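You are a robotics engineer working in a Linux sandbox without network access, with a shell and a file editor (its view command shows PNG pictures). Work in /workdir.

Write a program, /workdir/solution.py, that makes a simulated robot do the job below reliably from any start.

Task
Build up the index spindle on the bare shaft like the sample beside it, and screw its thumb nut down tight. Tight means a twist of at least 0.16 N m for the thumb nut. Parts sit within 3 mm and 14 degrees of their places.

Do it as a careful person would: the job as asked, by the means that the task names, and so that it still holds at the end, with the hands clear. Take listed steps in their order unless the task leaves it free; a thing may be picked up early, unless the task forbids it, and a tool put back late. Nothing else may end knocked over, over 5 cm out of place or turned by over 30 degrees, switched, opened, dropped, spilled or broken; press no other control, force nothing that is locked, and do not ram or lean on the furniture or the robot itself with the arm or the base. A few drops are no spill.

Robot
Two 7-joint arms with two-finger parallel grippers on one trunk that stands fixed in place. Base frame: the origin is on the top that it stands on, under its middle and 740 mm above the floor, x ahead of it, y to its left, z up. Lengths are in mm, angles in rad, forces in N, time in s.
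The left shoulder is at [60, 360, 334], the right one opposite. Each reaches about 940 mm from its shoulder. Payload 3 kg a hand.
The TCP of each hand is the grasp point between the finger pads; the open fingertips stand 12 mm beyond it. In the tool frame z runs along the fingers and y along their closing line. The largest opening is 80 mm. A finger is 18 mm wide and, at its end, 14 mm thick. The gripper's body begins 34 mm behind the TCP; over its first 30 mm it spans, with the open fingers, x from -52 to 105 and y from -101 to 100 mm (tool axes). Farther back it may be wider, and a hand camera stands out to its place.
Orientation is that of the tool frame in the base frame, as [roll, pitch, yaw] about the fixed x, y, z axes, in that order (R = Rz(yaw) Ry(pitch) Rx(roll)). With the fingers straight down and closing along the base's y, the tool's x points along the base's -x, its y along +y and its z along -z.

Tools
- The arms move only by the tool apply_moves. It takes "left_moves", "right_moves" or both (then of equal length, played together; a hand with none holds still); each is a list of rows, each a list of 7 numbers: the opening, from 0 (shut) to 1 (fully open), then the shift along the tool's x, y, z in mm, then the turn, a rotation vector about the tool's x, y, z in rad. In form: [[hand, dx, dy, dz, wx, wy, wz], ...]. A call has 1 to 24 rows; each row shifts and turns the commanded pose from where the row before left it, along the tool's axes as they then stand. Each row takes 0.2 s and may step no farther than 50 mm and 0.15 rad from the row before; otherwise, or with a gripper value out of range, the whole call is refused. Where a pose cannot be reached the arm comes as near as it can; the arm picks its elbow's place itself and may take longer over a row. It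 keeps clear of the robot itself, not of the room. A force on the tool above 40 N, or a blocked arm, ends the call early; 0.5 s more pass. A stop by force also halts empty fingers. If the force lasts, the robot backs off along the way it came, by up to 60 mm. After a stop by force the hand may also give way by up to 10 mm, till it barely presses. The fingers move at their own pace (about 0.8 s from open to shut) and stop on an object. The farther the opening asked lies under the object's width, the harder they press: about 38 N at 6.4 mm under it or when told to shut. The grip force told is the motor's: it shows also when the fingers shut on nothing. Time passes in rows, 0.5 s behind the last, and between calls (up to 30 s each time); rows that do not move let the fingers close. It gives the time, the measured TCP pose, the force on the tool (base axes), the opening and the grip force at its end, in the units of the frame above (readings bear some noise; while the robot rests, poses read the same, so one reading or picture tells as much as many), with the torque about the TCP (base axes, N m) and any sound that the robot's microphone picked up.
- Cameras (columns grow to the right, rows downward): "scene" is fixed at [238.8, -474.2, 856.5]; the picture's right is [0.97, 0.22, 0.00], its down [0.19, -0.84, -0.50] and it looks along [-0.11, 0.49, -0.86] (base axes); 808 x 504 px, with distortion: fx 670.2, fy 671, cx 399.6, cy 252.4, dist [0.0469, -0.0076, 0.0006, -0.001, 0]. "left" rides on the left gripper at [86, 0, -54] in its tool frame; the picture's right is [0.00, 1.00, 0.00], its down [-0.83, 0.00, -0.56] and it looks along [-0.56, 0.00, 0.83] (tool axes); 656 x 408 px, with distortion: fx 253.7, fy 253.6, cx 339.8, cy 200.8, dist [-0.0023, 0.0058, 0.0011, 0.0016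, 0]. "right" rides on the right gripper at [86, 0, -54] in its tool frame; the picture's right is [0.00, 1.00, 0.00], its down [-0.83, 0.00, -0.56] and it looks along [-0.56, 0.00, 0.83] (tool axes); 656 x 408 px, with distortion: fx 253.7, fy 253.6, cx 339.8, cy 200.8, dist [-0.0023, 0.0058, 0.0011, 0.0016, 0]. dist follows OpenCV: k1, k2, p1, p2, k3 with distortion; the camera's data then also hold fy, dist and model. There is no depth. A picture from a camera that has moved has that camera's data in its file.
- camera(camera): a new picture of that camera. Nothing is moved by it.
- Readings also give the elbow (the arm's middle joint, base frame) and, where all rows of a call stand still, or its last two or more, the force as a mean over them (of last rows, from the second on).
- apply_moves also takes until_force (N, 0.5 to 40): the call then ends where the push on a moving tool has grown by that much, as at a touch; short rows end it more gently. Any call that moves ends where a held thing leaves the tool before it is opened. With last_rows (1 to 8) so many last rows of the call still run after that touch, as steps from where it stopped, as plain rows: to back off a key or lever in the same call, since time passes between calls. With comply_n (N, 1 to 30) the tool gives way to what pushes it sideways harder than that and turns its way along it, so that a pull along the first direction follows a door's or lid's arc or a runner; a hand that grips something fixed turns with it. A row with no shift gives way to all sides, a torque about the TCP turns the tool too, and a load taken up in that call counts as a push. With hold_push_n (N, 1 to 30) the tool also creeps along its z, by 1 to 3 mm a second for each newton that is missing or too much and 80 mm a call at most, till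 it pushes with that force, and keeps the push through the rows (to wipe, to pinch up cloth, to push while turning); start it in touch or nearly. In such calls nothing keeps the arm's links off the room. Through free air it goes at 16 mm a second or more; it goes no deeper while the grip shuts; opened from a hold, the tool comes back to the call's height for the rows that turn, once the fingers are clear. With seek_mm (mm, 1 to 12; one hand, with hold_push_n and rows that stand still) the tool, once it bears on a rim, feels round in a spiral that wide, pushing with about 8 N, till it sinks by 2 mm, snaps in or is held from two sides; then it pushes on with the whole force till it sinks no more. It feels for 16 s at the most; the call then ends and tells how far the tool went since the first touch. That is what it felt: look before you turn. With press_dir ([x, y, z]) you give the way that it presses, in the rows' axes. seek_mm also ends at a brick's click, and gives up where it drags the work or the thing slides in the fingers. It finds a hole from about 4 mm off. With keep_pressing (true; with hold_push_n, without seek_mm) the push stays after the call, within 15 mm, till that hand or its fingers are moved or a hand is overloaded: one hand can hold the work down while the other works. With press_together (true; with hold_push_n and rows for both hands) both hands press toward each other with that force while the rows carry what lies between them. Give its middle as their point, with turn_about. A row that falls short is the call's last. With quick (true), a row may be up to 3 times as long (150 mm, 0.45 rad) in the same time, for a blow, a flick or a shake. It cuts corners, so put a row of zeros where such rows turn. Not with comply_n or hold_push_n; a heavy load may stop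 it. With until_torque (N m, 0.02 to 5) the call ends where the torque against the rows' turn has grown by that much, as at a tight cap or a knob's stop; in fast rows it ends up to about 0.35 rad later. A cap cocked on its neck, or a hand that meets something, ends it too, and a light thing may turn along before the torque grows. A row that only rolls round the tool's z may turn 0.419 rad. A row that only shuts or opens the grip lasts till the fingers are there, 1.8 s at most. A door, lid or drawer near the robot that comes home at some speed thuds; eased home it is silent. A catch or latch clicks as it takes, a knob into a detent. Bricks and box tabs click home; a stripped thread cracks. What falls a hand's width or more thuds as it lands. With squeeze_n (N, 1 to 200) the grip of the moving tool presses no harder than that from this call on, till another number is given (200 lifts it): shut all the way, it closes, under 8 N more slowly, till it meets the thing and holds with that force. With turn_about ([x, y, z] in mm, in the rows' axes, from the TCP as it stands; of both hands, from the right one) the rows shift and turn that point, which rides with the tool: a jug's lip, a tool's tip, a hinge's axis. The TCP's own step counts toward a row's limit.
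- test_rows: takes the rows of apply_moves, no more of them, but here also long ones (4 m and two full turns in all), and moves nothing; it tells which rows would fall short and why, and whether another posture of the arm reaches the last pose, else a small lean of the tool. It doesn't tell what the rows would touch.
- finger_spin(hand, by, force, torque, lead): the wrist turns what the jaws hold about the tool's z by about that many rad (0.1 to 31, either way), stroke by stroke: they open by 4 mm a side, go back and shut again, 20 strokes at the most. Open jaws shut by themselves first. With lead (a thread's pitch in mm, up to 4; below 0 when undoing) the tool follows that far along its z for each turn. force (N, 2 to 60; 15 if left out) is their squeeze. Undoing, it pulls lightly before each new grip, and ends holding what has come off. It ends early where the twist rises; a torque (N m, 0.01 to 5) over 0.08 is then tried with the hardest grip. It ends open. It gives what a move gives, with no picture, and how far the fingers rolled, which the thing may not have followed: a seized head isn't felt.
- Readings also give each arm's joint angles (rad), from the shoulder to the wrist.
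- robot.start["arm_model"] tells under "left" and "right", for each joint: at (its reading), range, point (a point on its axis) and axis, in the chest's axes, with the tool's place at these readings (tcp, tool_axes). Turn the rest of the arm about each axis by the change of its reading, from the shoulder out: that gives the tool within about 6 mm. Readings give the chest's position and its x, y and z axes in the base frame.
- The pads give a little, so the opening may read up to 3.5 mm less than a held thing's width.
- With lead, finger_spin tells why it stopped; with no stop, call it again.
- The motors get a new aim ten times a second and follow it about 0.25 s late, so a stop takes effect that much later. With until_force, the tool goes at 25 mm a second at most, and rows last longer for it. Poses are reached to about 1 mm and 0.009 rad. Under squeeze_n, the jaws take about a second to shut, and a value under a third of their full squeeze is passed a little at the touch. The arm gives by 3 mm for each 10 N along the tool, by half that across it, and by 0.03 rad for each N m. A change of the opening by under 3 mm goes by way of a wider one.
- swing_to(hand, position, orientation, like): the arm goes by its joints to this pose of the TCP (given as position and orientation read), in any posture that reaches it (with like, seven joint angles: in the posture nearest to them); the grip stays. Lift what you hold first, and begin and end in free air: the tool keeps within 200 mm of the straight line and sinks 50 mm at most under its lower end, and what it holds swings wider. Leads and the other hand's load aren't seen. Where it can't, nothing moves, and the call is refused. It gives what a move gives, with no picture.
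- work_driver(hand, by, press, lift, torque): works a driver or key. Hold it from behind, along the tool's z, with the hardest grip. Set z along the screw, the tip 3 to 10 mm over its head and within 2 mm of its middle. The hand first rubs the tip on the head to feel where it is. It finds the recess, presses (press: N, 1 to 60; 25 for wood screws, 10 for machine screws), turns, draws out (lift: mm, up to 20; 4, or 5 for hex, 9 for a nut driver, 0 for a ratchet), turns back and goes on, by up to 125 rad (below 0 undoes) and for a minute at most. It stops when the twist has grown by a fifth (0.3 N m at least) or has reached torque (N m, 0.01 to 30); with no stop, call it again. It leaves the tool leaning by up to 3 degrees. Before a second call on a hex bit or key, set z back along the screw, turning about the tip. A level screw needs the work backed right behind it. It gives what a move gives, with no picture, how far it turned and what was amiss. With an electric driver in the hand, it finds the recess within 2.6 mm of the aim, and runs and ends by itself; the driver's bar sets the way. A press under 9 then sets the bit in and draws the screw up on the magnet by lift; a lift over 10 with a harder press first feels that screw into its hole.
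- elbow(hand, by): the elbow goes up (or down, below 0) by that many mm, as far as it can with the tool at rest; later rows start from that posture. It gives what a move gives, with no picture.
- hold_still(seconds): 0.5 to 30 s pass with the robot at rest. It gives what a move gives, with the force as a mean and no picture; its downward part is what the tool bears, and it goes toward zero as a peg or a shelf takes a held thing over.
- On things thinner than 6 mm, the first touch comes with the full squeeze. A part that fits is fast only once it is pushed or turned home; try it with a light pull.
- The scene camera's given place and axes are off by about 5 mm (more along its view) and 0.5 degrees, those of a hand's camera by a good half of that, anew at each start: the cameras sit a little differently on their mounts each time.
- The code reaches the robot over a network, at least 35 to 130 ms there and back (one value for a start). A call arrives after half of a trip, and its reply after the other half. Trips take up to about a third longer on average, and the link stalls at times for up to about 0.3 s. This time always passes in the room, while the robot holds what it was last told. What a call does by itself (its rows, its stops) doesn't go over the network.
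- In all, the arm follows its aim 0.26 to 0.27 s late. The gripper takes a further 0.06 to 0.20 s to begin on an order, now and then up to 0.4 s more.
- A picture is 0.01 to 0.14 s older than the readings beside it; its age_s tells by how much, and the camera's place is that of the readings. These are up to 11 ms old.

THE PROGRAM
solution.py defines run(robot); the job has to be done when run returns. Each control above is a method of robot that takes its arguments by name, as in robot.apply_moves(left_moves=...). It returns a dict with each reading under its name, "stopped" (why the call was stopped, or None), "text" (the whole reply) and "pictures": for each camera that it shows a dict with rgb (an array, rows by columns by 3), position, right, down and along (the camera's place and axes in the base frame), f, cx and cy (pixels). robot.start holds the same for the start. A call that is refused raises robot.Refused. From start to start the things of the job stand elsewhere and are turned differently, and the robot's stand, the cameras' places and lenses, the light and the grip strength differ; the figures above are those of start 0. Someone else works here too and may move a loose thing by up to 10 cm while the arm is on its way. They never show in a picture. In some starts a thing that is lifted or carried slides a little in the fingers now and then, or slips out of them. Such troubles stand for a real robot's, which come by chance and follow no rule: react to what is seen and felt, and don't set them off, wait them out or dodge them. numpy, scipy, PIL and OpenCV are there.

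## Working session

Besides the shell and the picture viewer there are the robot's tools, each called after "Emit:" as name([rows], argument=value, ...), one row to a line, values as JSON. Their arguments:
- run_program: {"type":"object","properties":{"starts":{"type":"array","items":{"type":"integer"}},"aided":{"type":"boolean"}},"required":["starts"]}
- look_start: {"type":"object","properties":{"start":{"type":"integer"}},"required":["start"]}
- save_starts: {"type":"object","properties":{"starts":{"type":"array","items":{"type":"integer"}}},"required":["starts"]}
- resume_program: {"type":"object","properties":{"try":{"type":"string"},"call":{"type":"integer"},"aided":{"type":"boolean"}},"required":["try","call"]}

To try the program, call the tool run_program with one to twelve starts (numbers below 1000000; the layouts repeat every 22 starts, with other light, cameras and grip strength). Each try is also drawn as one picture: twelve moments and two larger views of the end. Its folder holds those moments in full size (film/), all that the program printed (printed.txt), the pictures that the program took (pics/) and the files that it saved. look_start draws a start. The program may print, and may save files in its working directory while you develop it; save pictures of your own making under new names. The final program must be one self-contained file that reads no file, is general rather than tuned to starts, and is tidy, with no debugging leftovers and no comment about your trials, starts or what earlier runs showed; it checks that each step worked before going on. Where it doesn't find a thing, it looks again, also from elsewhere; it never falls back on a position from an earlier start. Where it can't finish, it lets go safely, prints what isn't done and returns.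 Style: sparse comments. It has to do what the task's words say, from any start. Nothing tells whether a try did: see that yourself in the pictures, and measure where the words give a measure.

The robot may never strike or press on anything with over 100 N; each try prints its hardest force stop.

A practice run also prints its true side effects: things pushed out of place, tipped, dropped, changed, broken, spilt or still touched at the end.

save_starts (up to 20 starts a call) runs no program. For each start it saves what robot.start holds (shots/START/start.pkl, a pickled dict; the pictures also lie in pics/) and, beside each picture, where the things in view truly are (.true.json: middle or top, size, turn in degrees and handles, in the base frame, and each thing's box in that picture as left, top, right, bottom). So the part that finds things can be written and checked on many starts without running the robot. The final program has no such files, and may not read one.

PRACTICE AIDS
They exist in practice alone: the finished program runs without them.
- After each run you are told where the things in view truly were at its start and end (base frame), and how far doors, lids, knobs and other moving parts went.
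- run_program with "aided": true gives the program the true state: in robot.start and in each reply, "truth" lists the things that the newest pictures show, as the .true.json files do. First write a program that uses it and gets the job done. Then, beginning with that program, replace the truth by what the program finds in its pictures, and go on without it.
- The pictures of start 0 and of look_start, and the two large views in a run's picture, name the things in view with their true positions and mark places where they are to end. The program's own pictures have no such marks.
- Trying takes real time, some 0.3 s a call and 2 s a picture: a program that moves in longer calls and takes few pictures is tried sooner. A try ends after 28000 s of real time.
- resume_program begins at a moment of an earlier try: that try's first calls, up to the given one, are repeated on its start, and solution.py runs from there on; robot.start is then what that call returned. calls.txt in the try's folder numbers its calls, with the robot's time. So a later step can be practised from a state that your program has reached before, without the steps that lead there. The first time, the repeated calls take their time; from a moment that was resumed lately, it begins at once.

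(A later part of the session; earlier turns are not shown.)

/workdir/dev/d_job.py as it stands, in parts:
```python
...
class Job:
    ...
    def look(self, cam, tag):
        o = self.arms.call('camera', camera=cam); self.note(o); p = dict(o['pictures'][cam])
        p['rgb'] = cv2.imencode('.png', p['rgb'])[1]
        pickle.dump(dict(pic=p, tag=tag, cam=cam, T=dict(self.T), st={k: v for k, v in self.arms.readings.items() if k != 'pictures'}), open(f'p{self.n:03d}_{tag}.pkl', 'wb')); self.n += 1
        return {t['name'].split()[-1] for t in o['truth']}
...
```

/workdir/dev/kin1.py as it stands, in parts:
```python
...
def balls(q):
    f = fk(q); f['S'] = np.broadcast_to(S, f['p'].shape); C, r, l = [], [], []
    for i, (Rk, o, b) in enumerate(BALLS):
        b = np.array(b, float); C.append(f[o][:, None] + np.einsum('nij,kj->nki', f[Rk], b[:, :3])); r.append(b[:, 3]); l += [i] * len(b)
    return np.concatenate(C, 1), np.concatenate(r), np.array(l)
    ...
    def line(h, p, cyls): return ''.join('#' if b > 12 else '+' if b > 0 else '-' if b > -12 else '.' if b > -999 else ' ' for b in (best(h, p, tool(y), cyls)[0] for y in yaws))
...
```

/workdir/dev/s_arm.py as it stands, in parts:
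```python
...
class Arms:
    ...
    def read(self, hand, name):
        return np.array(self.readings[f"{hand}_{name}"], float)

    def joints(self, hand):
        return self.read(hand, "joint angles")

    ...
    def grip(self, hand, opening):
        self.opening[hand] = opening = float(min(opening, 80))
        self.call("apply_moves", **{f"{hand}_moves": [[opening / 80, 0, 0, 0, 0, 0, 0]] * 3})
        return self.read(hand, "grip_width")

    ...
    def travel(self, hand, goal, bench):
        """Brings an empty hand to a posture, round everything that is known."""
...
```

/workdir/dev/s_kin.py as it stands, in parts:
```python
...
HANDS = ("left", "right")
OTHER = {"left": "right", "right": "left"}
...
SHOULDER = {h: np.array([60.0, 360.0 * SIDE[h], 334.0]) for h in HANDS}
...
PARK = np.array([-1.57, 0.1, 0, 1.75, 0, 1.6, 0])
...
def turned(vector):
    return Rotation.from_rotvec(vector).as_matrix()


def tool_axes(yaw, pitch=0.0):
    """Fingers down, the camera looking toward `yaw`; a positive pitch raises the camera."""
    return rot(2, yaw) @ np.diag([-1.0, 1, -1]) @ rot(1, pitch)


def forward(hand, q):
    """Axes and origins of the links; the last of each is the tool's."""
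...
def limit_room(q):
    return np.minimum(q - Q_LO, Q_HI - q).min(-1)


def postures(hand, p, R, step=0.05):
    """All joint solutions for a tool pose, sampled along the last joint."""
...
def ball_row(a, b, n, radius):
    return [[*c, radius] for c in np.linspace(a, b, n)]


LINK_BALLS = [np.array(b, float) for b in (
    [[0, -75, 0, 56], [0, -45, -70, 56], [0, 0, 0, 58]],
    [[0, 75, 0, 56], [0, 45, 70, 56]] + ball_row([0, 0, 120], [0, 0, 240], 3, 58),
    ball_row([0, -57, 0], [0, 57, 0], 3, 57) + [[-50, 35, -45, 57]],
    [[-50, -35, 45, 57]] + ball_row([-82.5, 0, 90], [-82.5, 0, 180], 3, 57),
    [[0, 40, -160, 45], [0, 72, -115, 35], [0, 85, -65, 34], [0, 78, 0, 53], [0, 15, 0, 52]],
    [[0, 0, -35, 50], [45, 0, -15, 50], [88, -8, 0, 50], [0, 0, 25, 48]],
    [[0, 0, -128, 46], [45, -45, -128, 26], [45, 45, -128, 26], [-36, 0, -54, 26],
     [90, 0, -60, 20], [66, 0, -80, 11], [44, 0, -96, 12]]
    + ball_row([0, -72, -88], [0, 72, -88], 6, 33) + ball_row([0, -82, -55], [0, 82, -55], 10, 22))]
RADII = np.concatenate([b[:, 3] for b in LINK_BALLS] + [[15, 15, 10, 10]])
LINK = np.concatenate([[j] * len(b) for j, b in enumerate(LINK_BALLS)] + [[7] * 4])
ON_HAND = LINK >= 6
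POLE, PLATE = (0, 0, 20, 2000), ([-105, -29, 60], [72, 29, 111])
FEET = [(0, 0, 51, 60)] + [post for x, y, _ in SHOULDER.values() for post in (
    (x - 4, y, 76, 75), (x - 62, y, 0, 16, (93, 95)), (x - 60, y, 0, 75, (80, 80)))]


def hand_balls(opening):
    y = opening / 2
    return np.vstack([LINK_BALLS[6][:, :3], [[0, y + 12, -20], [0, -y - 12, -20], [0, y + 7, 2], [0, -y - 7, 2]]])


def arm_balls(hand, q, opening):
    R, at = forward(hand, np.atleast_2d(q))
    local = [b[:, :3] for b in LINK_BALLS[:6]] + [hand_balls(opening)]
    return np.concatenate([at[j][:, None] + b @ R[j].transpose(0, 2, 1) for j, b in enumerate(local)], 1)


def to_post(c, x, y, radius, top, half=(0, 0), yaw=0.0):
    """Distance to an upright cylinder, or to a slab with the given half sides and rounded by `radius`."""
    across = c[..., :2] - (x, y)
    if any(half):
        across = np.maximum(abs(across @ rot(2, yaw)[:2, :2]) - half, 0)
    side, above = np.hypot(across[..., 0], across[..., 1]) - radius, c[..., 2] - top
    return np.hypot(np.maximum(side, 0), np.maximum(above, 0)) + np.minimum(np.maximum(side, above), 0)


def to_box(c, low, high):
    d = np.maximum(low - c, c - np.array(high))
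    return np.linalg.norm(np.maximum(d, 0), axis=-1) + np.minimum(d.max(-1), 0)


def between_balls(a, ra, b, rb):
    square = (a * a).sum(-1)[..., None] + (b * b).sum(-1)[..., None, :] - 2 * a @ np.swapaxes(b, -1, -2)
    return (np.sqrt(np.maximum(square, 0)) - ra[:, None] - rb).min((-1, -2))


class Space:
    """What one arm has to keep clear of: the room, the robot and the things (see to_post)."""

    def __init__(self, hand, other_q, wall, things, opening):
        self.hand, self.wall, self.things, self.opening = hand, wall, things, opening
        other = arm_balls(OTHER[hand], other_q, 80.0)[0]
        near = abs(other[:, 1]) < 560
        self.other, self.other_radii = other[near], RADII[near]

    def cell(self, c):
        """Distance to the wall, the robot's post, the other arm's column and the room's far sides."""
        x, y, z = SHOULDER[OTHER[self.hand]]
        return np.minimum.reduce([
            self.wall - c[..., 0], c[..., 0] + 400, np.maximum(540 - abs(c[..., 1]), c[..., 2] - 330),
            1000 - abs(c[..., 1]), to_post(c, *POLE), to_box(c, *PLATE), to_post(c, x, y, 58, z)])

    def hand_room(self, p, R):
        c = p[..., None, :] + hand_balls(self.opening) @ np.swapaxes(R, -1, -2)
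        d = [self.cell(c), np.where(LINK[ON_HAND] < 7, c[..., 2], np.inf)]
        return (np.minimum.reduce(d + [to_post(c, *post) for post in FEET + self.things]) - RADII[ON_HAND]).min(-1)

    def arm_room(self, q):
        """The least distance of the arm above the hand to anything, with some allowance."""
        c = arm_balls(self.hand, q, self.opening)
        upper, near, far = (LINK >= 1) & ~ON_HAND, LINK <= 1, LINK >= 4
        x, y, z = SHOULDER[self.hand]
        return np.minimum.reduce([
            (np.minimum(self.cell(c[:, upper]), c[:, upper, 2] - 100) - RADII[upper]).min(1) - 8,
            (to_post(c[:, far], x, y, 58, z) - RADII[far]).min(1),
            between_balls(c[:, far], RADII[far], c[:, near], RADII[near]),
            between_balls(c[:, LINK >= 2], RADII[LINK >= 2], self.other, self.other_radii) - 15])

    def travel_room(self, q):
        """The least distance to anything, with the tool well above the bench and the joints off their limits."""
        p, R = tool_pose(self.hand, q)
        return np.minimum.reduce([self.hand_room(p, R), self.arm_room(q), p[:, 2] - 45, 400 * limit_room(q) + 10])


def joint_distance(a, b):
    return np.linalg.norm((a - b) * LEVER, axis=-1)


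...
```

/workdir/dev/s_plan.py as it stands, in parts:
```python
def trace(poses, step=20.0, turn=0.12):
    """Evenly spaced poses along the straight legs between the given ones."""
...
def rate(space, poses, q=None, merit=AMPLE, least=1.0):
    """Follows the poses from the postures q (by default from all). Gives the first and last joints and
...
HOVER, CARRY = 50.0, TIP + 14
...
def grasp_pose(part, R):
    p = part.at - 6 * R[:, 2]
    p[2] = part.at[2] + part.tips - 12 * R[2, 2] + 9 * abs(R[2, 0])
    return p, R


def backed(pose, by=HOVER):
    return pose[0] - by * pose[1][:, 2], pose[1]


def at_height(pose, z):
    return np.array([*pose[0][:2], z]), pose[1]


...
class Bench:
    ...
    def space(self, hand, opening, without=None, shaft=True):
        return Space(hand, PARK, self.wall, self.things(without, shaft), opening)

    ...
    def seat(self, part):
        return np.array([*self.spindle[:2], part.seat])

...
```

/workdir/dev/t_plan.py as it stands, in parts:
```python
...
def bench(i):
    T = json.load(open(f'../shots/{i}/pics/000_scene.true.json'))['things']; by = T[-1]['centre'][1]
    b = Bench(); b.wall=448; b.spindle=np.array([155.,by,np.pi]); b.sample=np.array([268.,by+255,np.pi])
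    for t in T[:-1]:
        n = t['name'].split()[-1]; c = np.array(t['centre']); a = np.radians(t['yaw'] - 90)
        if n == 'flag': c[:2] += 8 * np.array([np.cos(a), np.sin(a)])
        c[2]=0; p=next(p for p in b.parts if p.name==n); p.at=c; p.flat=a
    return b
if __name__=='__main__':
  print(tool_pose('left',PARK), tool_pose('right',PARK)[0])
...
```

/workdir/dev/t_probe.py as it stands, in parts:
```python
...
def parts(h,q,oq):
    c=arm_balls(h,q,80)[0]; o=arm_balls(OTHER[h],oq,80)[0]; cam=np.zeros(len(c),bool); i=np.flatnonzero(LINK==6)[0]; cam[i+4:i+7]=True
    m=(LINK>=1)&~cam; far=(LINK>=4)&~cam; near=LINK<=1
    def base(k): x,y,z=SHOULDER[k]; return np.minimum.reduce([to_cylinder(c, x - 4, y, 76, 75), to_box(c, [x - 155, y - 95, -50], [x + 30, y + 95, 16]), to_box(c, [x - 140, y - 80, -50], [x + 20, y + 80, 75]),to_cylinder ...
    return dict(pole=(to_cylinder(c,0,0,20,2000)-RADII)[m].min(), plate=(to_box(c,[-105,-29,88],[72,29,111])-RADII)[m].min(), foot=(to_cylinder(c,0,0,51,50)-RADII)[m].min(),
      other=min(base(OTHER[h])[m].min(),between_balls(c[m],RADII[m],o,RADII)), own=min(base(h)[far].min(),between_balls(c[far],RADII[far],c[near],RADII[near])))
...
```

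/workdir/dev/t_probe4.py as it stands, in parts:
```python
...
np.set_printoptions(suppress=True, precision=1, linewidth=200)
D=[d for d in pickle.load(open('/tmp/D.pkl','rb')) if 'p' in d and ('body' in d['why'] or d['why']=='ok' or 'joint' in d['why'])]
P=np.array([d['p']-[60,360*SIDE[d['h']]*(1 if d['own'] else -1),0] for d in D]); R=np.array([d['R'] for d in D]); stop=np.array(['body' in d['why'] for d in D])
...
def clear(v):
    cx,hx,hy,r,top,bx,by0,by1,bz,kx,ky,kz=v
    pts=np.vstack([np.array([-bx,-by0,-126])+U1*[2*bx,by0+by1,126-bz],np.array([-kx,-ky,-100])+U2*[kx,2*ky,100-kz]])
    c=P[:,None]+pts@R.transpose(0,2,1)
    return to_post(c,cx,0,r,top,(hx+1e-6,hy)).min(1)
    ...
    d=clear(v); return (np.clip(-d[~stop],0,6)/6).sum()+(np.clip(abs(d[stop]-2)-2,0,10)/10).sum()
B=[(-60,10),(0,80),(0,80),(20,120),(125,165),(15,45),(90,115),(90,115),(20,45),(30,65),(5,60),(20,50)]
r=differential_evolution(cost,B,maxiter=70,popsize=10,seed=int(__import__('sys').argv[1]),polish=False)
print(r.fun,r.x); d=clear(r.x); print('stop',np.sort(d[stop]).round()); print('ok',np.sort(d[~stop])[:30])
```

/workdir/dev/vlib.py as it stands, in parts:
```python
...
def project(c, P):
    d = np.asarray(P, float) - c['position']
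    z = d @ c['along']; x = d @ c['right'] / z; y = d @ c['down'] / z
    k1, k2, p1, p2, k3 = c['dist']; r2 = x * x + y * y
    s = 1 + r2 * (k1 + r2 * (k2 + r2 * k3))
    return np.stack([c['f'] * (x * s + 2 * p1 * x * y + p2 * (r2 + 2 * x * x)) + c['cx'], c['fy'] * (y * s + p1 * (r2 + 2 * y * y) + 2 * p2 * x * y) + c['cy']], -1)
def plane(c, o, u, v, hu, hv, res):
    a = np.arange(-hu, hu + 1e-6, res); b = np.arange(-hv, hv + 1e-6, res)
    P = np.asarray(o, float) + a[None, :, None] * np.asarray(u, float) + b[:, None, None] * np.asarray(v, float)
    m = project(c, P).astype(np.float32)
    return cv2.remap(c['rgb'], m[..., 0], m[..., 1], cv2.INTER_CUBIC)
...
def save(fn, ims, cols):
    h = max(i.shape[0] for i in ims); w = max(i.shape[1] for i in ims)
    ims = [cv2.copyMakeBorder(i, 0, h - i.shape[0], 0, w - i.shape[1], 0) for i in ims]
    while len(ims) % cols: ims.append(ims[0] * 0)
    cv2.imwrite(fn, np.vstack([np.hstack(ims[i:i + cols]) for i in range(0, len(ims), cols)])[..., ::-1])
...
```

```bash
cd /workdir/dev; python3 - <<'E'
s=open('t_probe4.py').read()
s=s.replace("or 'joint' in d['why'])]","or 'joint' in d['why']) and not ('body' in d['why'] and limit_room(d['q'])<0.01)]")
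s=s.replace("kx,ky,kz=v","kx,ky,kz,mx,my,mz0,mz1=v").replace("100-kz]])","100-kz],np.array([60,-my,-mz0])+U2*[mx-60,2*my,mz0-mz1]])").replace("(20,50)]","(20,50),(90,130),(5,40),(60,110),(20,60)]").replace('maxiter=70','maxiter=90').replace('popsize=10','popsize=7')
s=s.replace("[(-60,10),(0,80),(0,80),(20,120),(125,165),","[(-20,10),(0,30),(0,30),(70,110),(135,155),")
open('t_probe4.py','w').write(s)
E
(OMP_NUM_THREADS=1 python3 t_probe4.py 1 >/tmp/a.txt &); OMP_NUM_THREADS=1 python3 t_probe4.py 2; sleep 3; cat /tmp/a.txt
```

```text
10.957280885232567 [ -1.7   8.6   7.8  90.7 144.4  16.9 101.  101.   30.5  53.4  19.6  38.8 108.9  12.5  84.   48.5]
stop [-6. -4. -3. -2. -2. -1. -1. -1. -1. -1. -0. -0. -0. -0. -0. -0. -0. -0. -0. -0.  0.  0.  0.  0.  0.  0.  0.  0.  0.  0.  0.  1.  1.  1.  1.  1.  1.  1.  1.  1.  1.  1.  1.  1.  1.  1.  1.  2.  2.
  2.  2.  2.  2.  2.  2.  2.  2.  2.  2.  2.  2.  2.  2.  2.  2.  2.  2.  2.  2.  2.  2.  2.  2.  2.  2.  3.  3.  3.  3.  3.  3.  3.  3.  3.  3.  3.  3.  3.  3.  3.  3.  3.  3.  3.  3.  3.  3.  3.
  3.  3.  3.  3.  3.  3.  3.  3.  3.  3.  3.  3.  3.  3.  3.  4.  4.  4.  4.  4.  4.  4.  4.  4.  4.  4.  4.  4.  4.  4.  4.  4.  4.  4.  4.  4.  5.  5.  5.  5.  5.  5.  5.  5.  5.  5.  5.  5.  5.
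  6.  6.  6.  6.  7.  7.  8.  8. 11. 13. 13. 43. 66.]
ok [-1.5 -1.   0.4  1.   1.1  1.2  2.   2.1  2.3  2.4  2.6  2.8  3.5  3.5  4.   4.2  4.3  4.3  4.4  5.2  5.2  5.2  5.5  5.9  6.2  6.3  6.7  6.8  6.8  6.9]
10.644353007486714 [ -1.5   8.3   6.6  94.6 150.4  15.9  98.2  98.9  36.8  51.8  16.   47.5 108.3  10.   68.2  55.1]
stop [-8. -7. -4. -4. -3. -3. -2. -2. -1. -1. -1. -1. -1. -0. -0. -0. -0. -0. -0. -0. -0. -0. -0.  0.  0.  0.  0.  0.  0.  0.  0.  0.  0.  0.  0.  0.  1.  1.  1.  1.  1.  1.  1.  1.  1.  1.  1.  1.  1.
  1.  1.  1.  1.  1.  1.  1.  1.  1.  1.  1.  2.  2.  2.  2.  2.  2.  2.  2.  2.  2.  2.  2.  2.  2.  2.  2.  2.  2.  2.  2.  2.  2.  2.  2.  2.  2.  2.  2.  2.  2.  2.  2.  2.  2.  2.  2.  2.  2.
  3.  3.  3.  3.  3.  3.  3.  3.  3.  3.  3.  3.  3.  3.  3.  3.  3.  3.  3.  3.  3.  3.  3.  3.  3.  3.  3.  4.  4.  4.  4.  4.  4.  4.  4.  4.  4.  4.  4.  4.  4.  4.  4.  4.  5.  5.  5.  5.  5.
  6.  6.  6.  6.  6.  6.  7.  7.  9. 11. 12. 42. 66.]
ok [-1.9 -0.1 -0.  -0.   0.5  0.9  1.3  1.7  1.8  2.5  2.7  2.9  2.9  3.1  3.2  3.5  3.6  3.7  3.7  4.7  4.7  4.8  5.   5.5  5.7  5.8  6.   6.3  6.3  6.4]
```

```bash
cd /workdir/dev
cat > e8.py <<'E'

np.set_printoptions(suppress=True, precision=2, linewidth=200)
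def run(robot):
    job=Job(robot); a=job.arms; b=job.bench; h='left'; a.travel('right',PARK,b)
    C=np.array(robot.start['pictures']['scene']['position']); print(C)
    a.grip(h,40)
    for name,ax in (('z',[0,0,1]),('y',[0,1,0]),('ny',[0,-1,0]),('x',[1,0,0]),('nx',[-1,0,0])):
        best=None; sp=b.space(h,40)
        for c in ([230,-130,480],[230,-50,450],[200,-200,500]):
          c=np.array(c,float); d=(C-c)/np.linalg.norm(C-c); R0=Rotation.align_vectors([d],[ax])[0].as_matrix()
          for t in np.arange(0,6.28,.2):
            R=turned(d*t)@R0; Q=postures(h,c+60*R[:,2],R,.1)
            if not len(Q): continue
            s=np.minimum(sp.travel_room(Q),30)-.003*joint_distance(Q,a.joints(h))-3*abs(Q[:,4])
            if best is None or s.max()>best[0]: best=s.max(),Q[s.argmax()]
        print(name,best, a.travel(h,best[1],b)); job.look('scene','hand_'+name)
E
cat s_kin.py s_plan.py s_arm.py d_job.py e8.py > ../solution.py
```

```text
(no output)
```

Emit:
run_program(starts=[2], aided=true)

```text
start 2: the program ran to its end; ended at 43 s after 20 calls; force stops 0; side effects: none; picture: runs/017_start2/film.png
truly, at the start (base frame, mm): toothed pulley middle [221.0, -146.0, 10.0], turned 48.0 degrees; slotted disc middle [269.0, 90.0, 7.0], turned 66.0 degrees; shaft spacer middle [144.0, 191.0, 7.0], turned 148.0 degrees; sensor flag middle [201.0, 182.0, 7.0], turned -84.0 degrees; thumb nut middle [290.0, -41.0, 7.0], turned 3.0 degrees; spindle base middle [155.0, 50.0, 56.0], turned -90.0 degrees
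truly, at the end (base frame, mm): toothed pulley middle [221.0, -146.0, 10.0], turned 48.0 degrees; slotted disc middle [269.0, 90.0, 7.0], turned 66.0 degrees; shaft spacer middle [144.0, 191.0, 7.0], turned 148.0 degrees; sensor flag middle [201.0, 182.0, 7.0], turned -84.0 degrees; thumb nut middle [290.0, -41.0, 7.0], turned 3.0 degrees; spindle base middle [155.0, 50.0, 56.0], turned -90.0 degrees
[ 262.8 -556.1  703.4]
z (np.float64(19.528651492902796), array([ 0.83, -0.47,  0.25,  2.77,  2.78,  1.3 ,  0.25])) True
y (np.float64(27.841186659142934), array([ 0.8 , -0.54,  0.37,  2.59,  0.04,  0.52, -1.85])) True
ny (np.float64(28.885304377349403), array([ 0.64, -0.59,  0.53,  2.61,  0.01,  0.48,  1.35])) True
x (np.float64(28.420884317625013), array([ 0.57, -0.62,  0.61,  2.61,  0.01,  0.47, -3.35])) True
nx (np.float64(28.906189518674754), array([ 0.76, -0.55,  0.42,  2.6 ,  0.01,  0.51, -0.25])) True
```

```bash
cd /workdir/dev; cat >> vlib.py <<'E'
def load(f):
    d = pickle.load(open(sorted(glob.glob(f))[0], 'rb'))
    if d['pic']['rgb'].ndim < 3: d['pic']['rgb'] = cv2.imdecode(d['pic']['rgb'], cv2.IMREAD_COLOR)
    for k in ('position', 'right', 'down', 'along'): d['pic'][k] = np.array(d['pic'][k], float)
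    return d
def grid(im, res, step=20):
    im = im.copy(); H, W = im.shape[:2]
    for k in range(-20, 21):
        x = int(round(W // 2 + k * step / res)); y = int(round(H // 2 + k * step / res)); o = im.copy(); c = (255, 0, 255) if k else (0, 255, 255)
        cv2.line(o, (x, 0), (x, H), c, 1); cv2.line(o, (0, y), (W, y), c, 1); im = cv2.addWeighted(o, .35, im, .65, 0)
    return im
E
cat > /tmp/v.py <<'E'
import sys; sys.path.insert(0,'/workdir/dev')
from vlib import *
from scipy.spatial.transform import Rotation
ims=[]
for n,u,v in (('z',1,0),('y',0,2),('ny',0,2),('x',1,2),('nx',1,2)):
    d=load(f'/workdir/runs/017_start2/p*hand_{n}.pkl'); p=np.array(d['st']['left_position']); R=Rotation.from_euler('xyz',d['st']['left_orientation']).as_matrix()
    ims.append(grid(plane(d['pic'],p-60*R[:,2],R[:,u],R[:,v],130,130,.5),.5))
save('/tmp/m.png',ims,3)
E
python3 /tmp/v.py
```

```text
(no output)
```

View /tmp/m.png

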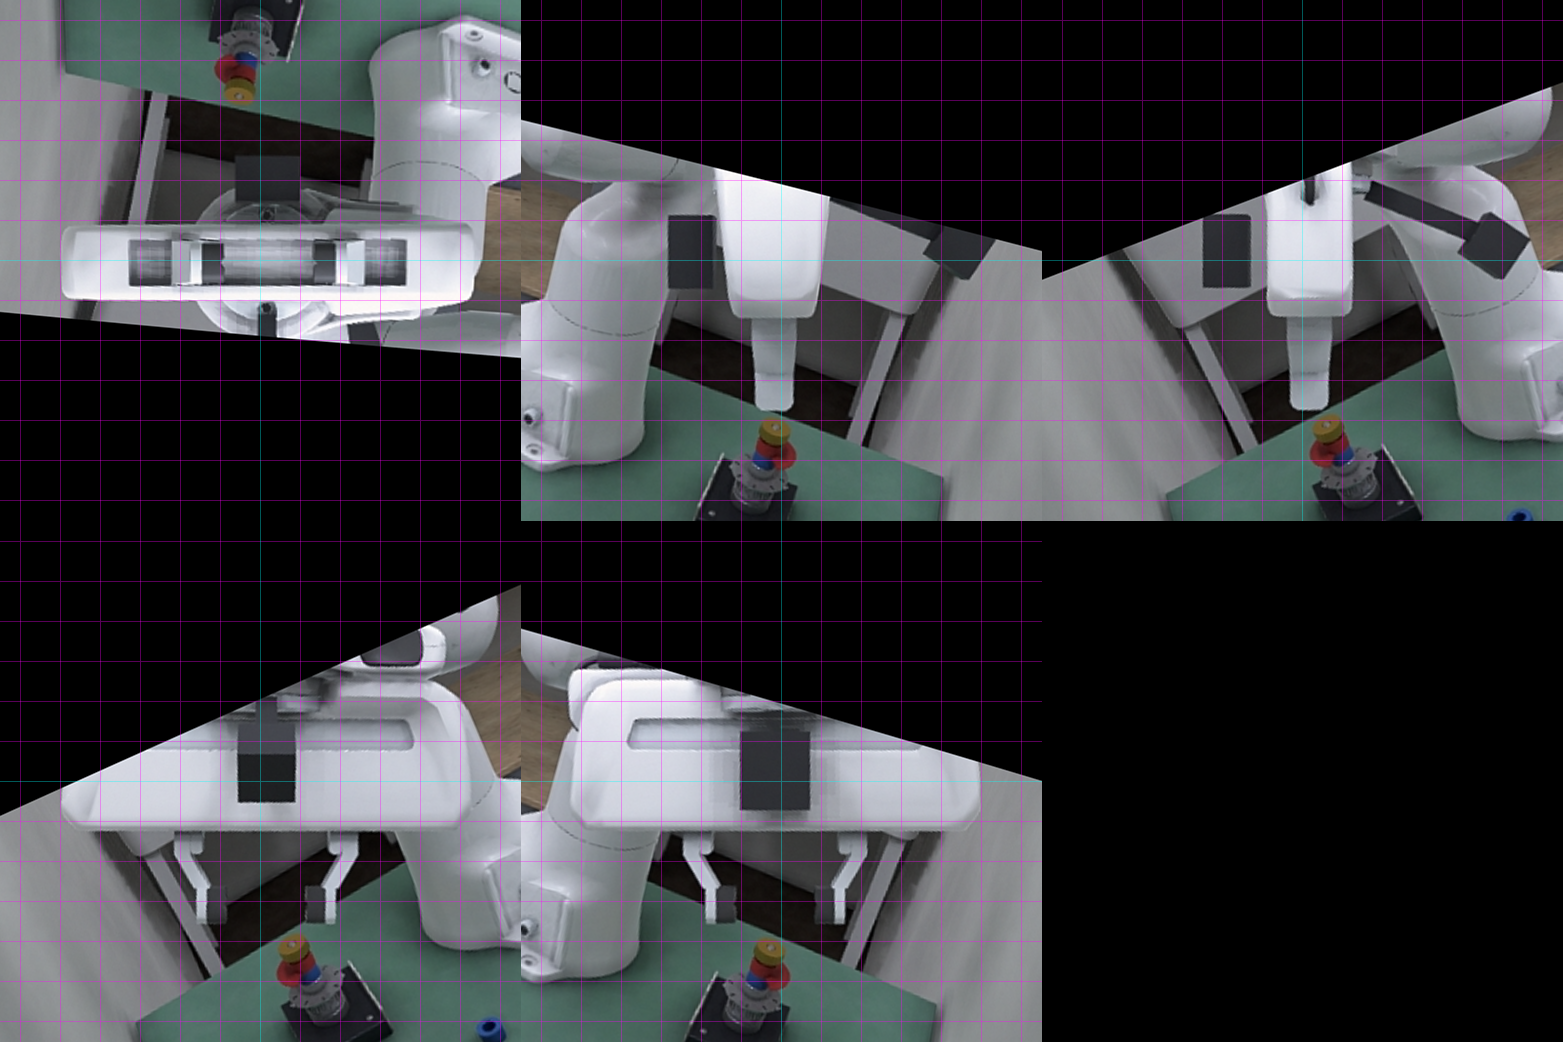

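```bash
cd /workdir/dev; ls ../runs/013_start2/*.pkl | sed 's/.*\///' | tr '\n' ' '; cat > /tmp/v.py <<'E'
import sys; sys.path.insert(0,'/workdir/dev')
from vlib import *
ims=[]
def poly(im,c,P,col,s):
    cv2.polylines(im,[((project(c,P)+.5)*s*8-4).astype(np.int32)],True,col,1,cv2.LINE_AA,3)
def circ(x,y,r,z): a=np.linspace(0,6.283,50); return np.stack([x+r*np.cos(a),y+r*np.sin(a),z+0*a],1)
for f in sorted(glob.glob('/workdir/runs/013_start[12]/p*.pkl')):
    d=load(f); c=d['pic']
    if d['cam']=='scene': continue
    P=np.array([30,0,70.]); u=project(c,P); z=(P-c['position'])@c['along']
    if z<60 or z>300 or not(90<u[0]<566 and 60<u[1]<330): continue
    if any(np.linalg.norm(c['position']-o)<70 for o,_ in ims): continue
    s=3; im=cv2.resize(c['rgb'],None,fx=s,fy=s,interpolation=cv2.INTER_CUBIC); im=(255*(im/255.)**.6).astype(np.uint8)
    for z in (90,110): poly(im,c,[[-100,-28,z],[72,-28,z],[72,28,z],[-100,28,z]],(255,0,255),s)
    for z in (0,45): poly(im,c,circ(0,0,50,z),(255,255,0),s)
    for z in (110,200): poly(im,c,circ(0,0,19,z),(0,255,255),s)
    x,y=(u*s).astype(int); im=cv2.copyMakeBorder(im,300,300,300,300,0); ims.append((c['position'],im[y+50:y+550,x+30:x+570])); print(f,c['position'])
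save('/tmp/m.png',[i for _,i in ims][:9],3)
E
python3 /tmp/v.py
```

```text
p000_survey.pkl p001_scene.pkl p002_survey.pkl p003_scene.pkl p004_survey.pkl p005_scene.pkl p006_calright.pkl p007_calright.pkl p008_calright.pkl p009_calright.pkl p010_calleft.pkl p011_calleft.pkl p012_calleft.pkl p013_calleft.pkl p014_pulley_hover.pkl p015_pulley_hover.pkl p016_pulley_shut.pkl p017_pulley_up.pkl p018_pulley_over.pkl p019_pulley_near.pkl p020_pulley_down.pkl p021_pulley_rel.pkl p022_pulley_after.pkl p023_disc_hover.pkl p024_disc_hover.pkl p025_disc_shut.pkl p026_disc_up.pkl p027_disc_over.pkl p028_disc_near.pkl p029_disc_down.pkl p030_disc_rel.pkl p031_disc_after.pkl p032_spacer_hover.pkl p033_spacer_shut.pkl p034_spacer_up.pkl p035_spacer_over.pkl p036_spacer_near.pkl p037_spacer_down.pkl p038_spacer_rel.pkl p039_spacer_after.pkl p040_flag_hover.pkl p041_flag_shut.pkl p042_flag_up.pkl p043_flag_over.pkl p044_flag_near.pkl p045_flag_down.pkl p046_flag_rel.pkl p047_flag_after.pkl p048_nut_hover.pkl p049_nut_shut.pkl p050_nut_up.pkl p051_nut_over.pkl p052_nut_near.pkl p053_nut_down.pkl p054_nut_rel.pkl p055_nut_after.pkl p056_spin.pkl p057_spin.pkl p058_spin.pkl p059_end.pkl /workdir/runs/013_start1/p002_survey.pkl [205.9  42.  337.7]
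/workdir/runs/013_start1/p004_survey.pkl [158.1 193.7 337.3]
/workdir/runs/013_start1/p007_calright.pkl [112.  -75.  284.7]
/workdir/runs/013_start1/p008_calright.pkl [229.7 -43.2 214.9]
/workdir/runs/013_start1/p013_calleft.pkl [228.5  42.8 214. ]
/workdir/runs/013_start1/p026_disc_over.pkl [128.2  81.8 198.6]
/workdir/runs/013_start2/p000_survey.pkl [ 157.2 -194.9  337.3]
/workdir/runs/013_start2/p009_calright.pkl [190.5 110.  303.9]
/workdir/runs/013_start2/p019_pulley_near.pkl [220.4 107.7 187.8]
```

View /tmp/m.png

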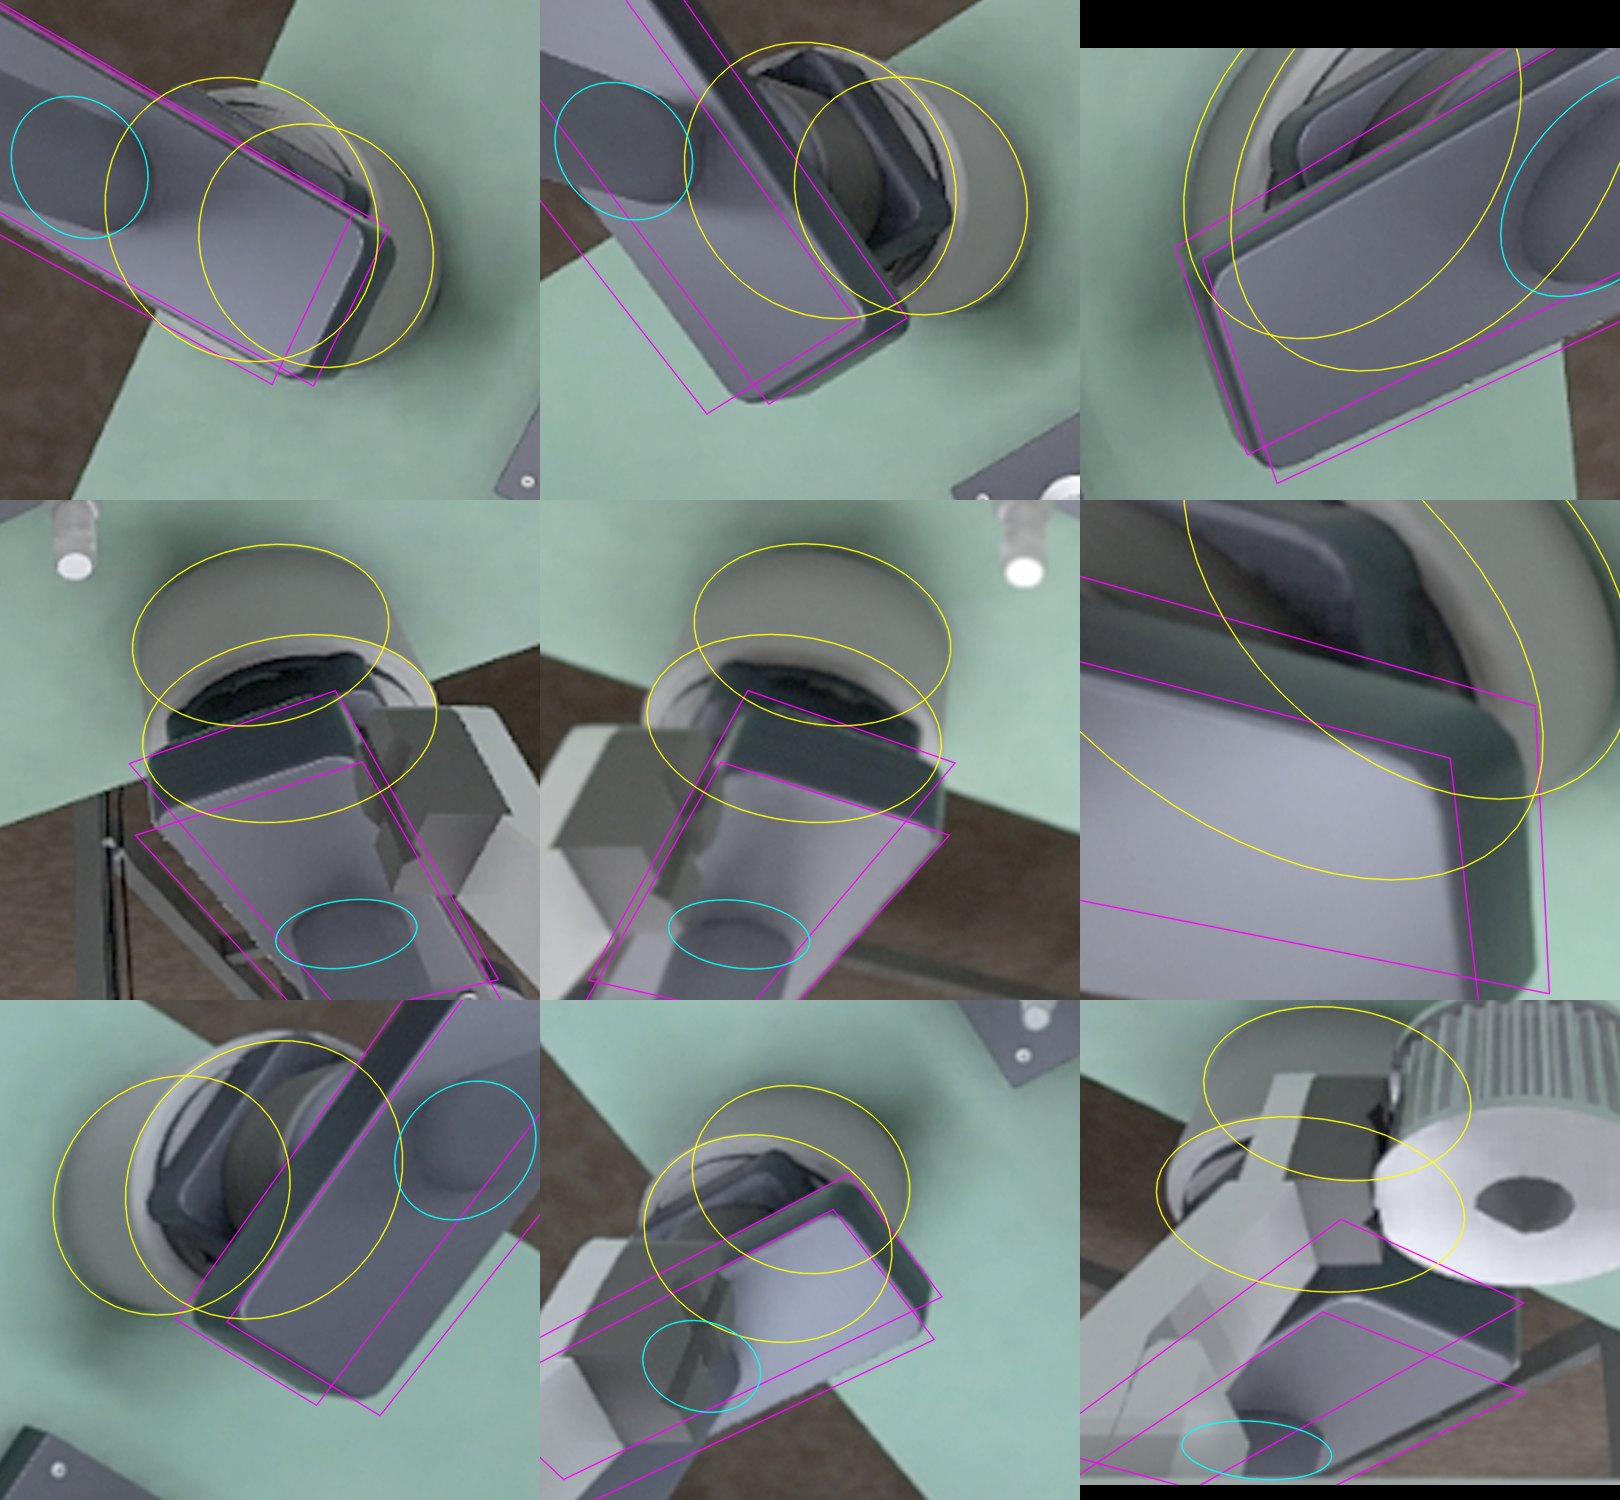

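```bash
cd /workdir/dev; python3 - <<'E'
s=open('s_kin.py').read()
a=s.index('LINK_BALLS = '); b=s.index('def to_post')
s=s[:a]+'''LINK_BALLS = [np.array(b, float) for b in (
    [[0, -75, 0, 56], [0, -45, -70, 56], [0, 0, 0, 58]],
    [[0, 75, 0, 56], [0, 45, 70, 56]] + ball_row([0, 0, 120], [0, 0, 240], 3, 58),
    ball_row([0, -57, 0], [0, 57, 0], 3, 57) + [[-50, 35, -45, 57]],
    [[-50, -35, 45, 57]] + ball_row([-82.5, 0, 90], [-82.5, 0, 180], 3, 57),
    [[0, 40, -160, 45], [0, 72, -115, 35], [0, 85, -65, 34], [0, 78, 0, 53], [0, 15, 0, 52]],
    [[0, 0, -35, 50], [45, 0, -15, 50], [88, -8, 0, 50], [0, 0, 25, 48]],
    [[0, 0, -135, 46], [45, -45, -135, 26], [45, 45, -135, 26], [-36, 0, -62, 22], [92, 0, -64, 20], [0, 0, -8, 30]]
    + ball_row([0, -72, -65], [0, 72, -65], 5, 34))]
RADII = np.concatenate([b[:, 3] for b in LINK_BALLS])
LINK = np.concatenate([[j] * len(b) for j, b in enumerate(LINK_BALLS)])
HAND_BODY = np.array(
    [[0, 0, -150, 46], [45, -45, -135, 26], [45, 45, -135, 26], [0, 0, -100, 32], [92, 0, -64, 19]]
    + [[28 * np.cos(a), 28 * np.sin(a), -125, 17] for a in np.arange(8) * np.pi / 4]
    + ball_row([36, 0, -93], [70, 0, -77], 4, 8) + ball_row([0, 30, -84], [0, 72, -84], 3, 24)
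    + [b for x in (-12, 12) for b in ball_row([x, -95, -40], [x, 95, -40], 17, 6)]
    + [b for z in (-52, -69, -86) for b in ball_row([0, -84, z], [0, 84, z], 11, 18.5)]
    + [[-45, y, z, 9] for y in (-10, 10) for z in (-52, -64, -76)])
FINGER = np.array([[x, y, z, 6.5] for x in (-3.5, 3.5) for y, z in ((7, 6), (7, -3), (13, -14), (20, -26))])
POLE, PLATE = (0, 0, 19, 2000), ([-105, -26, 86], [73, 26, 110])
FEET = [(0, 0, 51, 47), (0, 0, 47, 66), (0, 0, 33, 90)] + [post for x, y, _ in SHOULDER.values() for post in (
    (x, y, 105, 151), (x, y, 66, 334), (x - 62, y, 0, 16, (93, 95)), (x - 60, y, 0, 75, (80, 80)))]


def hand_balls(opening):
    finger = FINGER + [0, opening / 2, 0, 0]
    return np.vstack([HAND_BODY, finger, finger * [1, -1, 1, 1]])


def arm_balls(hand, q):
    R, at = forward(hand, np.atleast_2d(q))
    return np.concatenate([at[j][:, None] + b[:, :3] @ R[j].transpose(0, 2, 1) for j, b in enumerate(LINK_BALLS)], 1)


'''+s[b:]
a=s.index('class Space:'); b=s.index('    def travel_room')
s=s[:a]+'''class Space:
    """What one arm has to keep clear of: the room, the robot and the things (see to_post)."""

    def __init__(self, hand, other_q, wall, things, opening):
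        self.hand, self.wall, self.things, self.balls = hand, wall, things, hand_balls(opening)
        other = arm_balls(OTHER[hand], other_q)[0]
        near = abs(other[:, 1]) < 560
        self.other, self.other_radii = other[near], RADII[near]

    def cell(self, c):
        """Distance to the wall, the robot's post and the room's far sides."""
        return np.minimum.reduce([self.wall - c[..., 0], c[..., 0] + 400, 1000 - abs(c[..., 1]), to_post(c, *POLE),
                                  np.maximum(540 - abs(c[..., 1]), c[..., 2] - 330), to_box(c, *PLATE)])

    def hand_room(self, p, R):
        c = p[..., None, :] + self.balls[:, :3] @ np.swapaxes(R, -1, -2)
        floor = c[..., 2] + 99 * (np.arange(len(self.balls)) >= len(HAND_BODY))
        d = np.minimum.reduce([self.cell(c), floor] + [to_post(c, *post) for post in FEET + self.things])
        return (d - self.balls[:, 3]).min(-1)

    def arm_room(self, q):
        """The least distance of the arm above the hand to anything, with some allowance."""
        c = arm_balls(self.hand, q)
        upper, near, far = (LINK >= 1) & (LINK <= 5), LINK <= 1, LINK >= 4
        columns = [to_post(c[:, far], x, y, 58, z) for x, y, z in SHOULDER.values()]
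        return np.minimum.reduce([
            (np.minimum(self.cell(c[:, upper]), c[:, upper, 2] - 100) - RADII[upper]).min(1) - 8,
            (np.minimum(*columns) - RADII[far]).min(1) - 4,
            between_balls(c[:, far], RADII[far], c[:, near], RADII[near]),
            between_balls(c[:, LINK >= 2], RADII[LINK >= 2], self.other, self.other_radii) - 13])

'''+s[b:]
open('s_kin.py','w').write(s)
E
cat > t_probe6.py <<'E'
exec(open('s_kin.py').read()+open('s_plan.py').read())
import pickle
np.set_printoptions(suppress=True, precision=0, linewidth=200)
D=[d for d in pickle.load(open('/tmp/D.pkl','rb')) if 'p' in d and limit_room(d['q'])>.02]
for d in D:
    sp=Space(d['h'],d['oq'],600,[],44); d['r']=min(sp.arm_room(d['q'][None])[0],sp.hand_room(d['p'],d['R']))
for why in sorted({d['why'] for d in D}):
    v=np.sort([d['r'] for d in D if d['why']==why]); print(why,len(v),v[-25:] if why!='ok' else (v<0).sum())
E
python3 t_probe6.py; (OMP_NUM_THREADS=1 python3 t_plan.py 0 1 2 3 4 5 6 7 8 9 10 > /tmp/a.txt 2>&1 &) ; OMP_NUM_THREADS=1 timeout 560 python3 t_plan.py 20 18 19 21 11 12 13 14 15 16 17 | tail -n +4; sleep 15; tail -n +4 /tmp/a.txt
```

```text
ok 212 37
the arm would meet the other arm 21 [-35. -31.  -9.  -8.  -7.  -7.  -7.  -7.  -5.  -5.  -2.  -2.  -2.  -1.  -1.  -0.  -0.   1.   2.   2.   3.]
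the arm would meet the robot's body 160 [1. 1. 1. 1. 1. 1. 1. 1. 1. 2. 2. 2. 2. 2. 2. 3. 3. 3. 4. 4. 4. 5. 8. 8. 9.]
20 pulley l m20 p-0.25 STAGE 1s | pulley l m20 p0.00 STAGE 5s | pulley l m20 p0.00 STAGE 5s | disc l m16 p0.25  3s | spacer NONE 2s | flag r m20 p0.00  3s | nut r m20 p0.00  0s
18 disc l m20 p0.00  1s | spacer r m17 p0.00  2s | flag r m3 p0.00 STAGE 3s | flag l m20 p0.00  2s | nut l m11 p-0.25 STAGE 2s | nut l m20 p0.00  0s
19 pulley r m20 p0.45 STAGE 4s | pulley r m19 p0.00  0s | disc r m10 p0.00  0s | spacer r m20 p0.00  0s | flag r m17 p0.00  1s | nut l m8 p-0.25 STAGE 2s | nut r m20 p0.00  3s
21 pulley r m20 p0.00  0s | disc r m17 p0.00  1s | spacer r m1 p-0.42 STAGE 2s | spacer r m19 p0.00  0s | flag r m20 p0.00  0s | nut l m20 p0.00 STAGE 2s | nut r m20 p0.00  3s
11 pulley l m20 p0.00  0s | disc l m20 p0.00  0s | spacer l m20 p0.00  0s | flag r m18 p0.00  1s | nut l m20 p0.00  1s
12 pulley l m20 p0.00  1s | disc l m20 p0.00  0s | spacer l m20 p0.00  0s | flag r m20 p0.25  2s | nut r m20 p0.00  0s
13 pulley l m18 p0.00  1s | disc l m20 p-0.25 STAGE 1s | disc l m20 p0.00  0s | spacer l m20 p0.00  0s | flag r m16 p0.00  2s | nut r m20 p0.00  1s
14 pulley r m18 p-0.42 STAGE 4s | pulley r m18 p0.25  3s | disc l m16 p0.00  5s | spacer r m11 p-0.25 STAGE 2s | spacer r m20 p0.00  0s | flag r m20 p0.00  0s | nut r m19 p0.25  3s
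15 pulley r m18 p0.25  3s | disc l m20 p-0.25 STAGE 2s | disc r m17 p0.00  4s | spacer r m6 p0.00  1s | flag r m20 p0.00  0s | nut r m19 p0.00  0s
16 pulley l m20 p0.00  0s | disc l m20 p0.00  0s | spacer l m16 p0.00  0s | flag r m17 p0.00  1s | nut l m20 p0.00  0s
17 pulley l m10 p0.25  3s | disc l m20 p0.00 STAGE 6s | disc l m20 p0.00 STAGE 6s | disc l m20 p0.00 STAGE 6s | spacer r m16 p0.00  0s | flag r m20 p0.00  0s | nut l m17 p0.25  7s
0 pulley l m10 p-0.42 STAGE 2s | pulley l m20 p0.00  0s | disc l m20 p0.00  0s | spacer r m17 p0.00  1s | flag r m11 p0.00  0s | nut r m17 p0.00  2s
1 pulley l m17 p0.00  3s | disc l m20 p0.00  1s | spacer l m20 p0.00  0s | flag r m18 p0.00  0s | nut l m20 p-0.42 STAGE 1s | nut l m20 p0.00  0s
2 pulley l m16 p0.00  2s | disc l m14 p0.00  2s | spacer r m20 p0.00  0s | flag r m19 p0.00  0s | nut r m18 p0.00  2s
3 pulley l m20 p0.00 STAGE 5s | pulley l m20 p0.00 STAGE 5s | pulley l m20 p0.00 STAGE 5s | disc l m20 p0.00 STAGE 1s | disc l m20 p0.00 STAGE 5s | disc l m20 p0.00 STAGE 5s | spacer r m20 p-0.25 STAGE 1s | spacer r m18 p0.25  4s | flag r m9 p0.25  2s | nut r m20 p0.00  0s
4 pulley r m20 p0.00  0s | disc l m20 p0.00 STAGE 4s | disc r m20 p0.00  2s | spacer r m19 p0.25  0s | flag r m20 p0.25  3s | nut r m19 p0.00  0s
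5 pulley l m20 p0.00  2s | disc l m20 p0.00  0s | spacer NONE 2s | flag l m8 p0.65 STAGE 3s | flag l m20 p0.00  0s | nut l m17 p0.00  1s
6 pulley r m17 p0.25  2s | disc r m13 p0.00  2s | spacer l m3 p0.65 STAGE 2s | spacer r m20 p0.00  3s | flag r m7 p-0.42 STAGE 2s | flag r m18 p0.00  0s | nut l m20 p0.00 STAGE 1s | nut r m20 p0.00  3s
7 pulley l m20 p0.00  1s | disc l m20 p0.00  0s | spacer r m17 p0.00  2s | flag r m19 p0.25  1s | nut r m17 p0.00  1s
8 pulley l m20 p0.00  1s | disc l m14 p-0.42 STAGE 2s | disc l m18 p0.00  0s | spacer r m18 p0.00  2s | flag r m17 p0.00  1s | nut l m20 p0.00  0s
9 pulley r m17 p0.00  0s | disc l m5 p0.00  1s | spacer r m18 p0.00  1s | flag r m17 p0.00  1s | nut r m20 p0.00  0s
10 pulley r m17 p0.00  1s | disc l m20 p0.00 STAGE 1s | disc l m14 p0.25  5s | spacer r m20 p0.00  3s | flag r m7 p0.00  1s | nut r m20 p0.00  0s
```

```bash
cd /workdir/dev; cat > t_hard.py <<'E'
exec(open('t_plan.py').read().split("if __name__")[0])
ch=lambda m:' ' if m<0 else str(int(min(m/2,9)))
for i,n in ((20,'spacer'),(5,'spacer'),(21,'spacer'),(6,'spacer'),(18,'flag'),(9,'disc')):
    b=bench(i); part=next(p for p in b.parts if p.name==n)
    for p in b.parts[:b.parts.index(part)]: p.at=b.seat(p)
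    print(i,n,part.at)
    for pitch in (-.6,-.5,-.4,-.25,0,.25,.5,.7,.85):
        L=['','','']
        for yaw in np.radians(np.arange(0,360,8)):
            R=tool_axes(yaw,pitch); g=grasp_pose(part,R); poses=[backed(g),g,backed(g),at_height(backed(g),CARRY+g[0][2])]
            hr=b.space('left',part.opening,part).hand_room(*map(np.array,zip(*trace(poses,8)))).min(); L[0]+=ch(2*hr)
            for k,h in enumerate(HANDS):
                m=rate(b.space(h,part.opening,part),poses,least=0.01)[2] if hr>0 else []; L[k+1]+=ch(max(m,default=-1))
        if L[0].strip(): print('%5.2f'%pitch,'|'.join(L))
E
python3 t_hard.py
```

```text
20 spacer [68. 67.  0.]
-0.25                               02             |                                             |                              03             
5 spacer [162. 255.   0.]
 0.85                                  1           |                                             |                                             
21 spacer [ 56. 228.   0.]
-0.50        2345654                               |                                             |        10                                   
 0.85                              1000  00        |                                             |                                             
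6 spacer [ 15. 212.   0.]
-0.50       6753211112                             |       000                                   |        00                                   
-0.40       3643211112                             |                                             |      32211                                  
-0.25        43211000                              |                                             |       33211000                              
 0.50                                      00      |                                             |                                     0       
 0.70                             77643211123      |                            000     000      |                                             
 0.85                            099640  11231     |                                             |                                             
18 flag [ 36.35 196.95   0.  ]
-0.60     11111   111111                           |      01     1111                            |                11                           
-0.50     299991 2999993                           |      01     100                             |       0       1 0                           
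-0.40     0899999999999                            |                                             |    0432    11123                            
-0.25      499999999995                            |                                             |     43331    015                            
 0.00       4644554576                             |                                             |      4644554556                             
 0.50                            661      0499     |                             0      00       |                                             
 0.70                           299999339999995    |                          1111      11111    |                                       11    
 0.85                           59999     19999    |                                             |                                             
9 disc [ 104. -209.    0.]
-0.60                          11111111111111      |                         111111              |                         11111111111         
-0.50                           9999999999994      |                          99993760   64      |                                             
-0.40                           699999999999       |                          699989998888       |                                             
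-0.25                            99999999995       |                           99999999995       |                                             
 0.00                             0       1        |                            0       1        |                                             
 0.50    42          5                             |   42          5                             |    0                                        
 0.70   099999888899996                            |  011111                                     |  01111111111                                
 0.85   599999999966999                            |                                             |                                             
```

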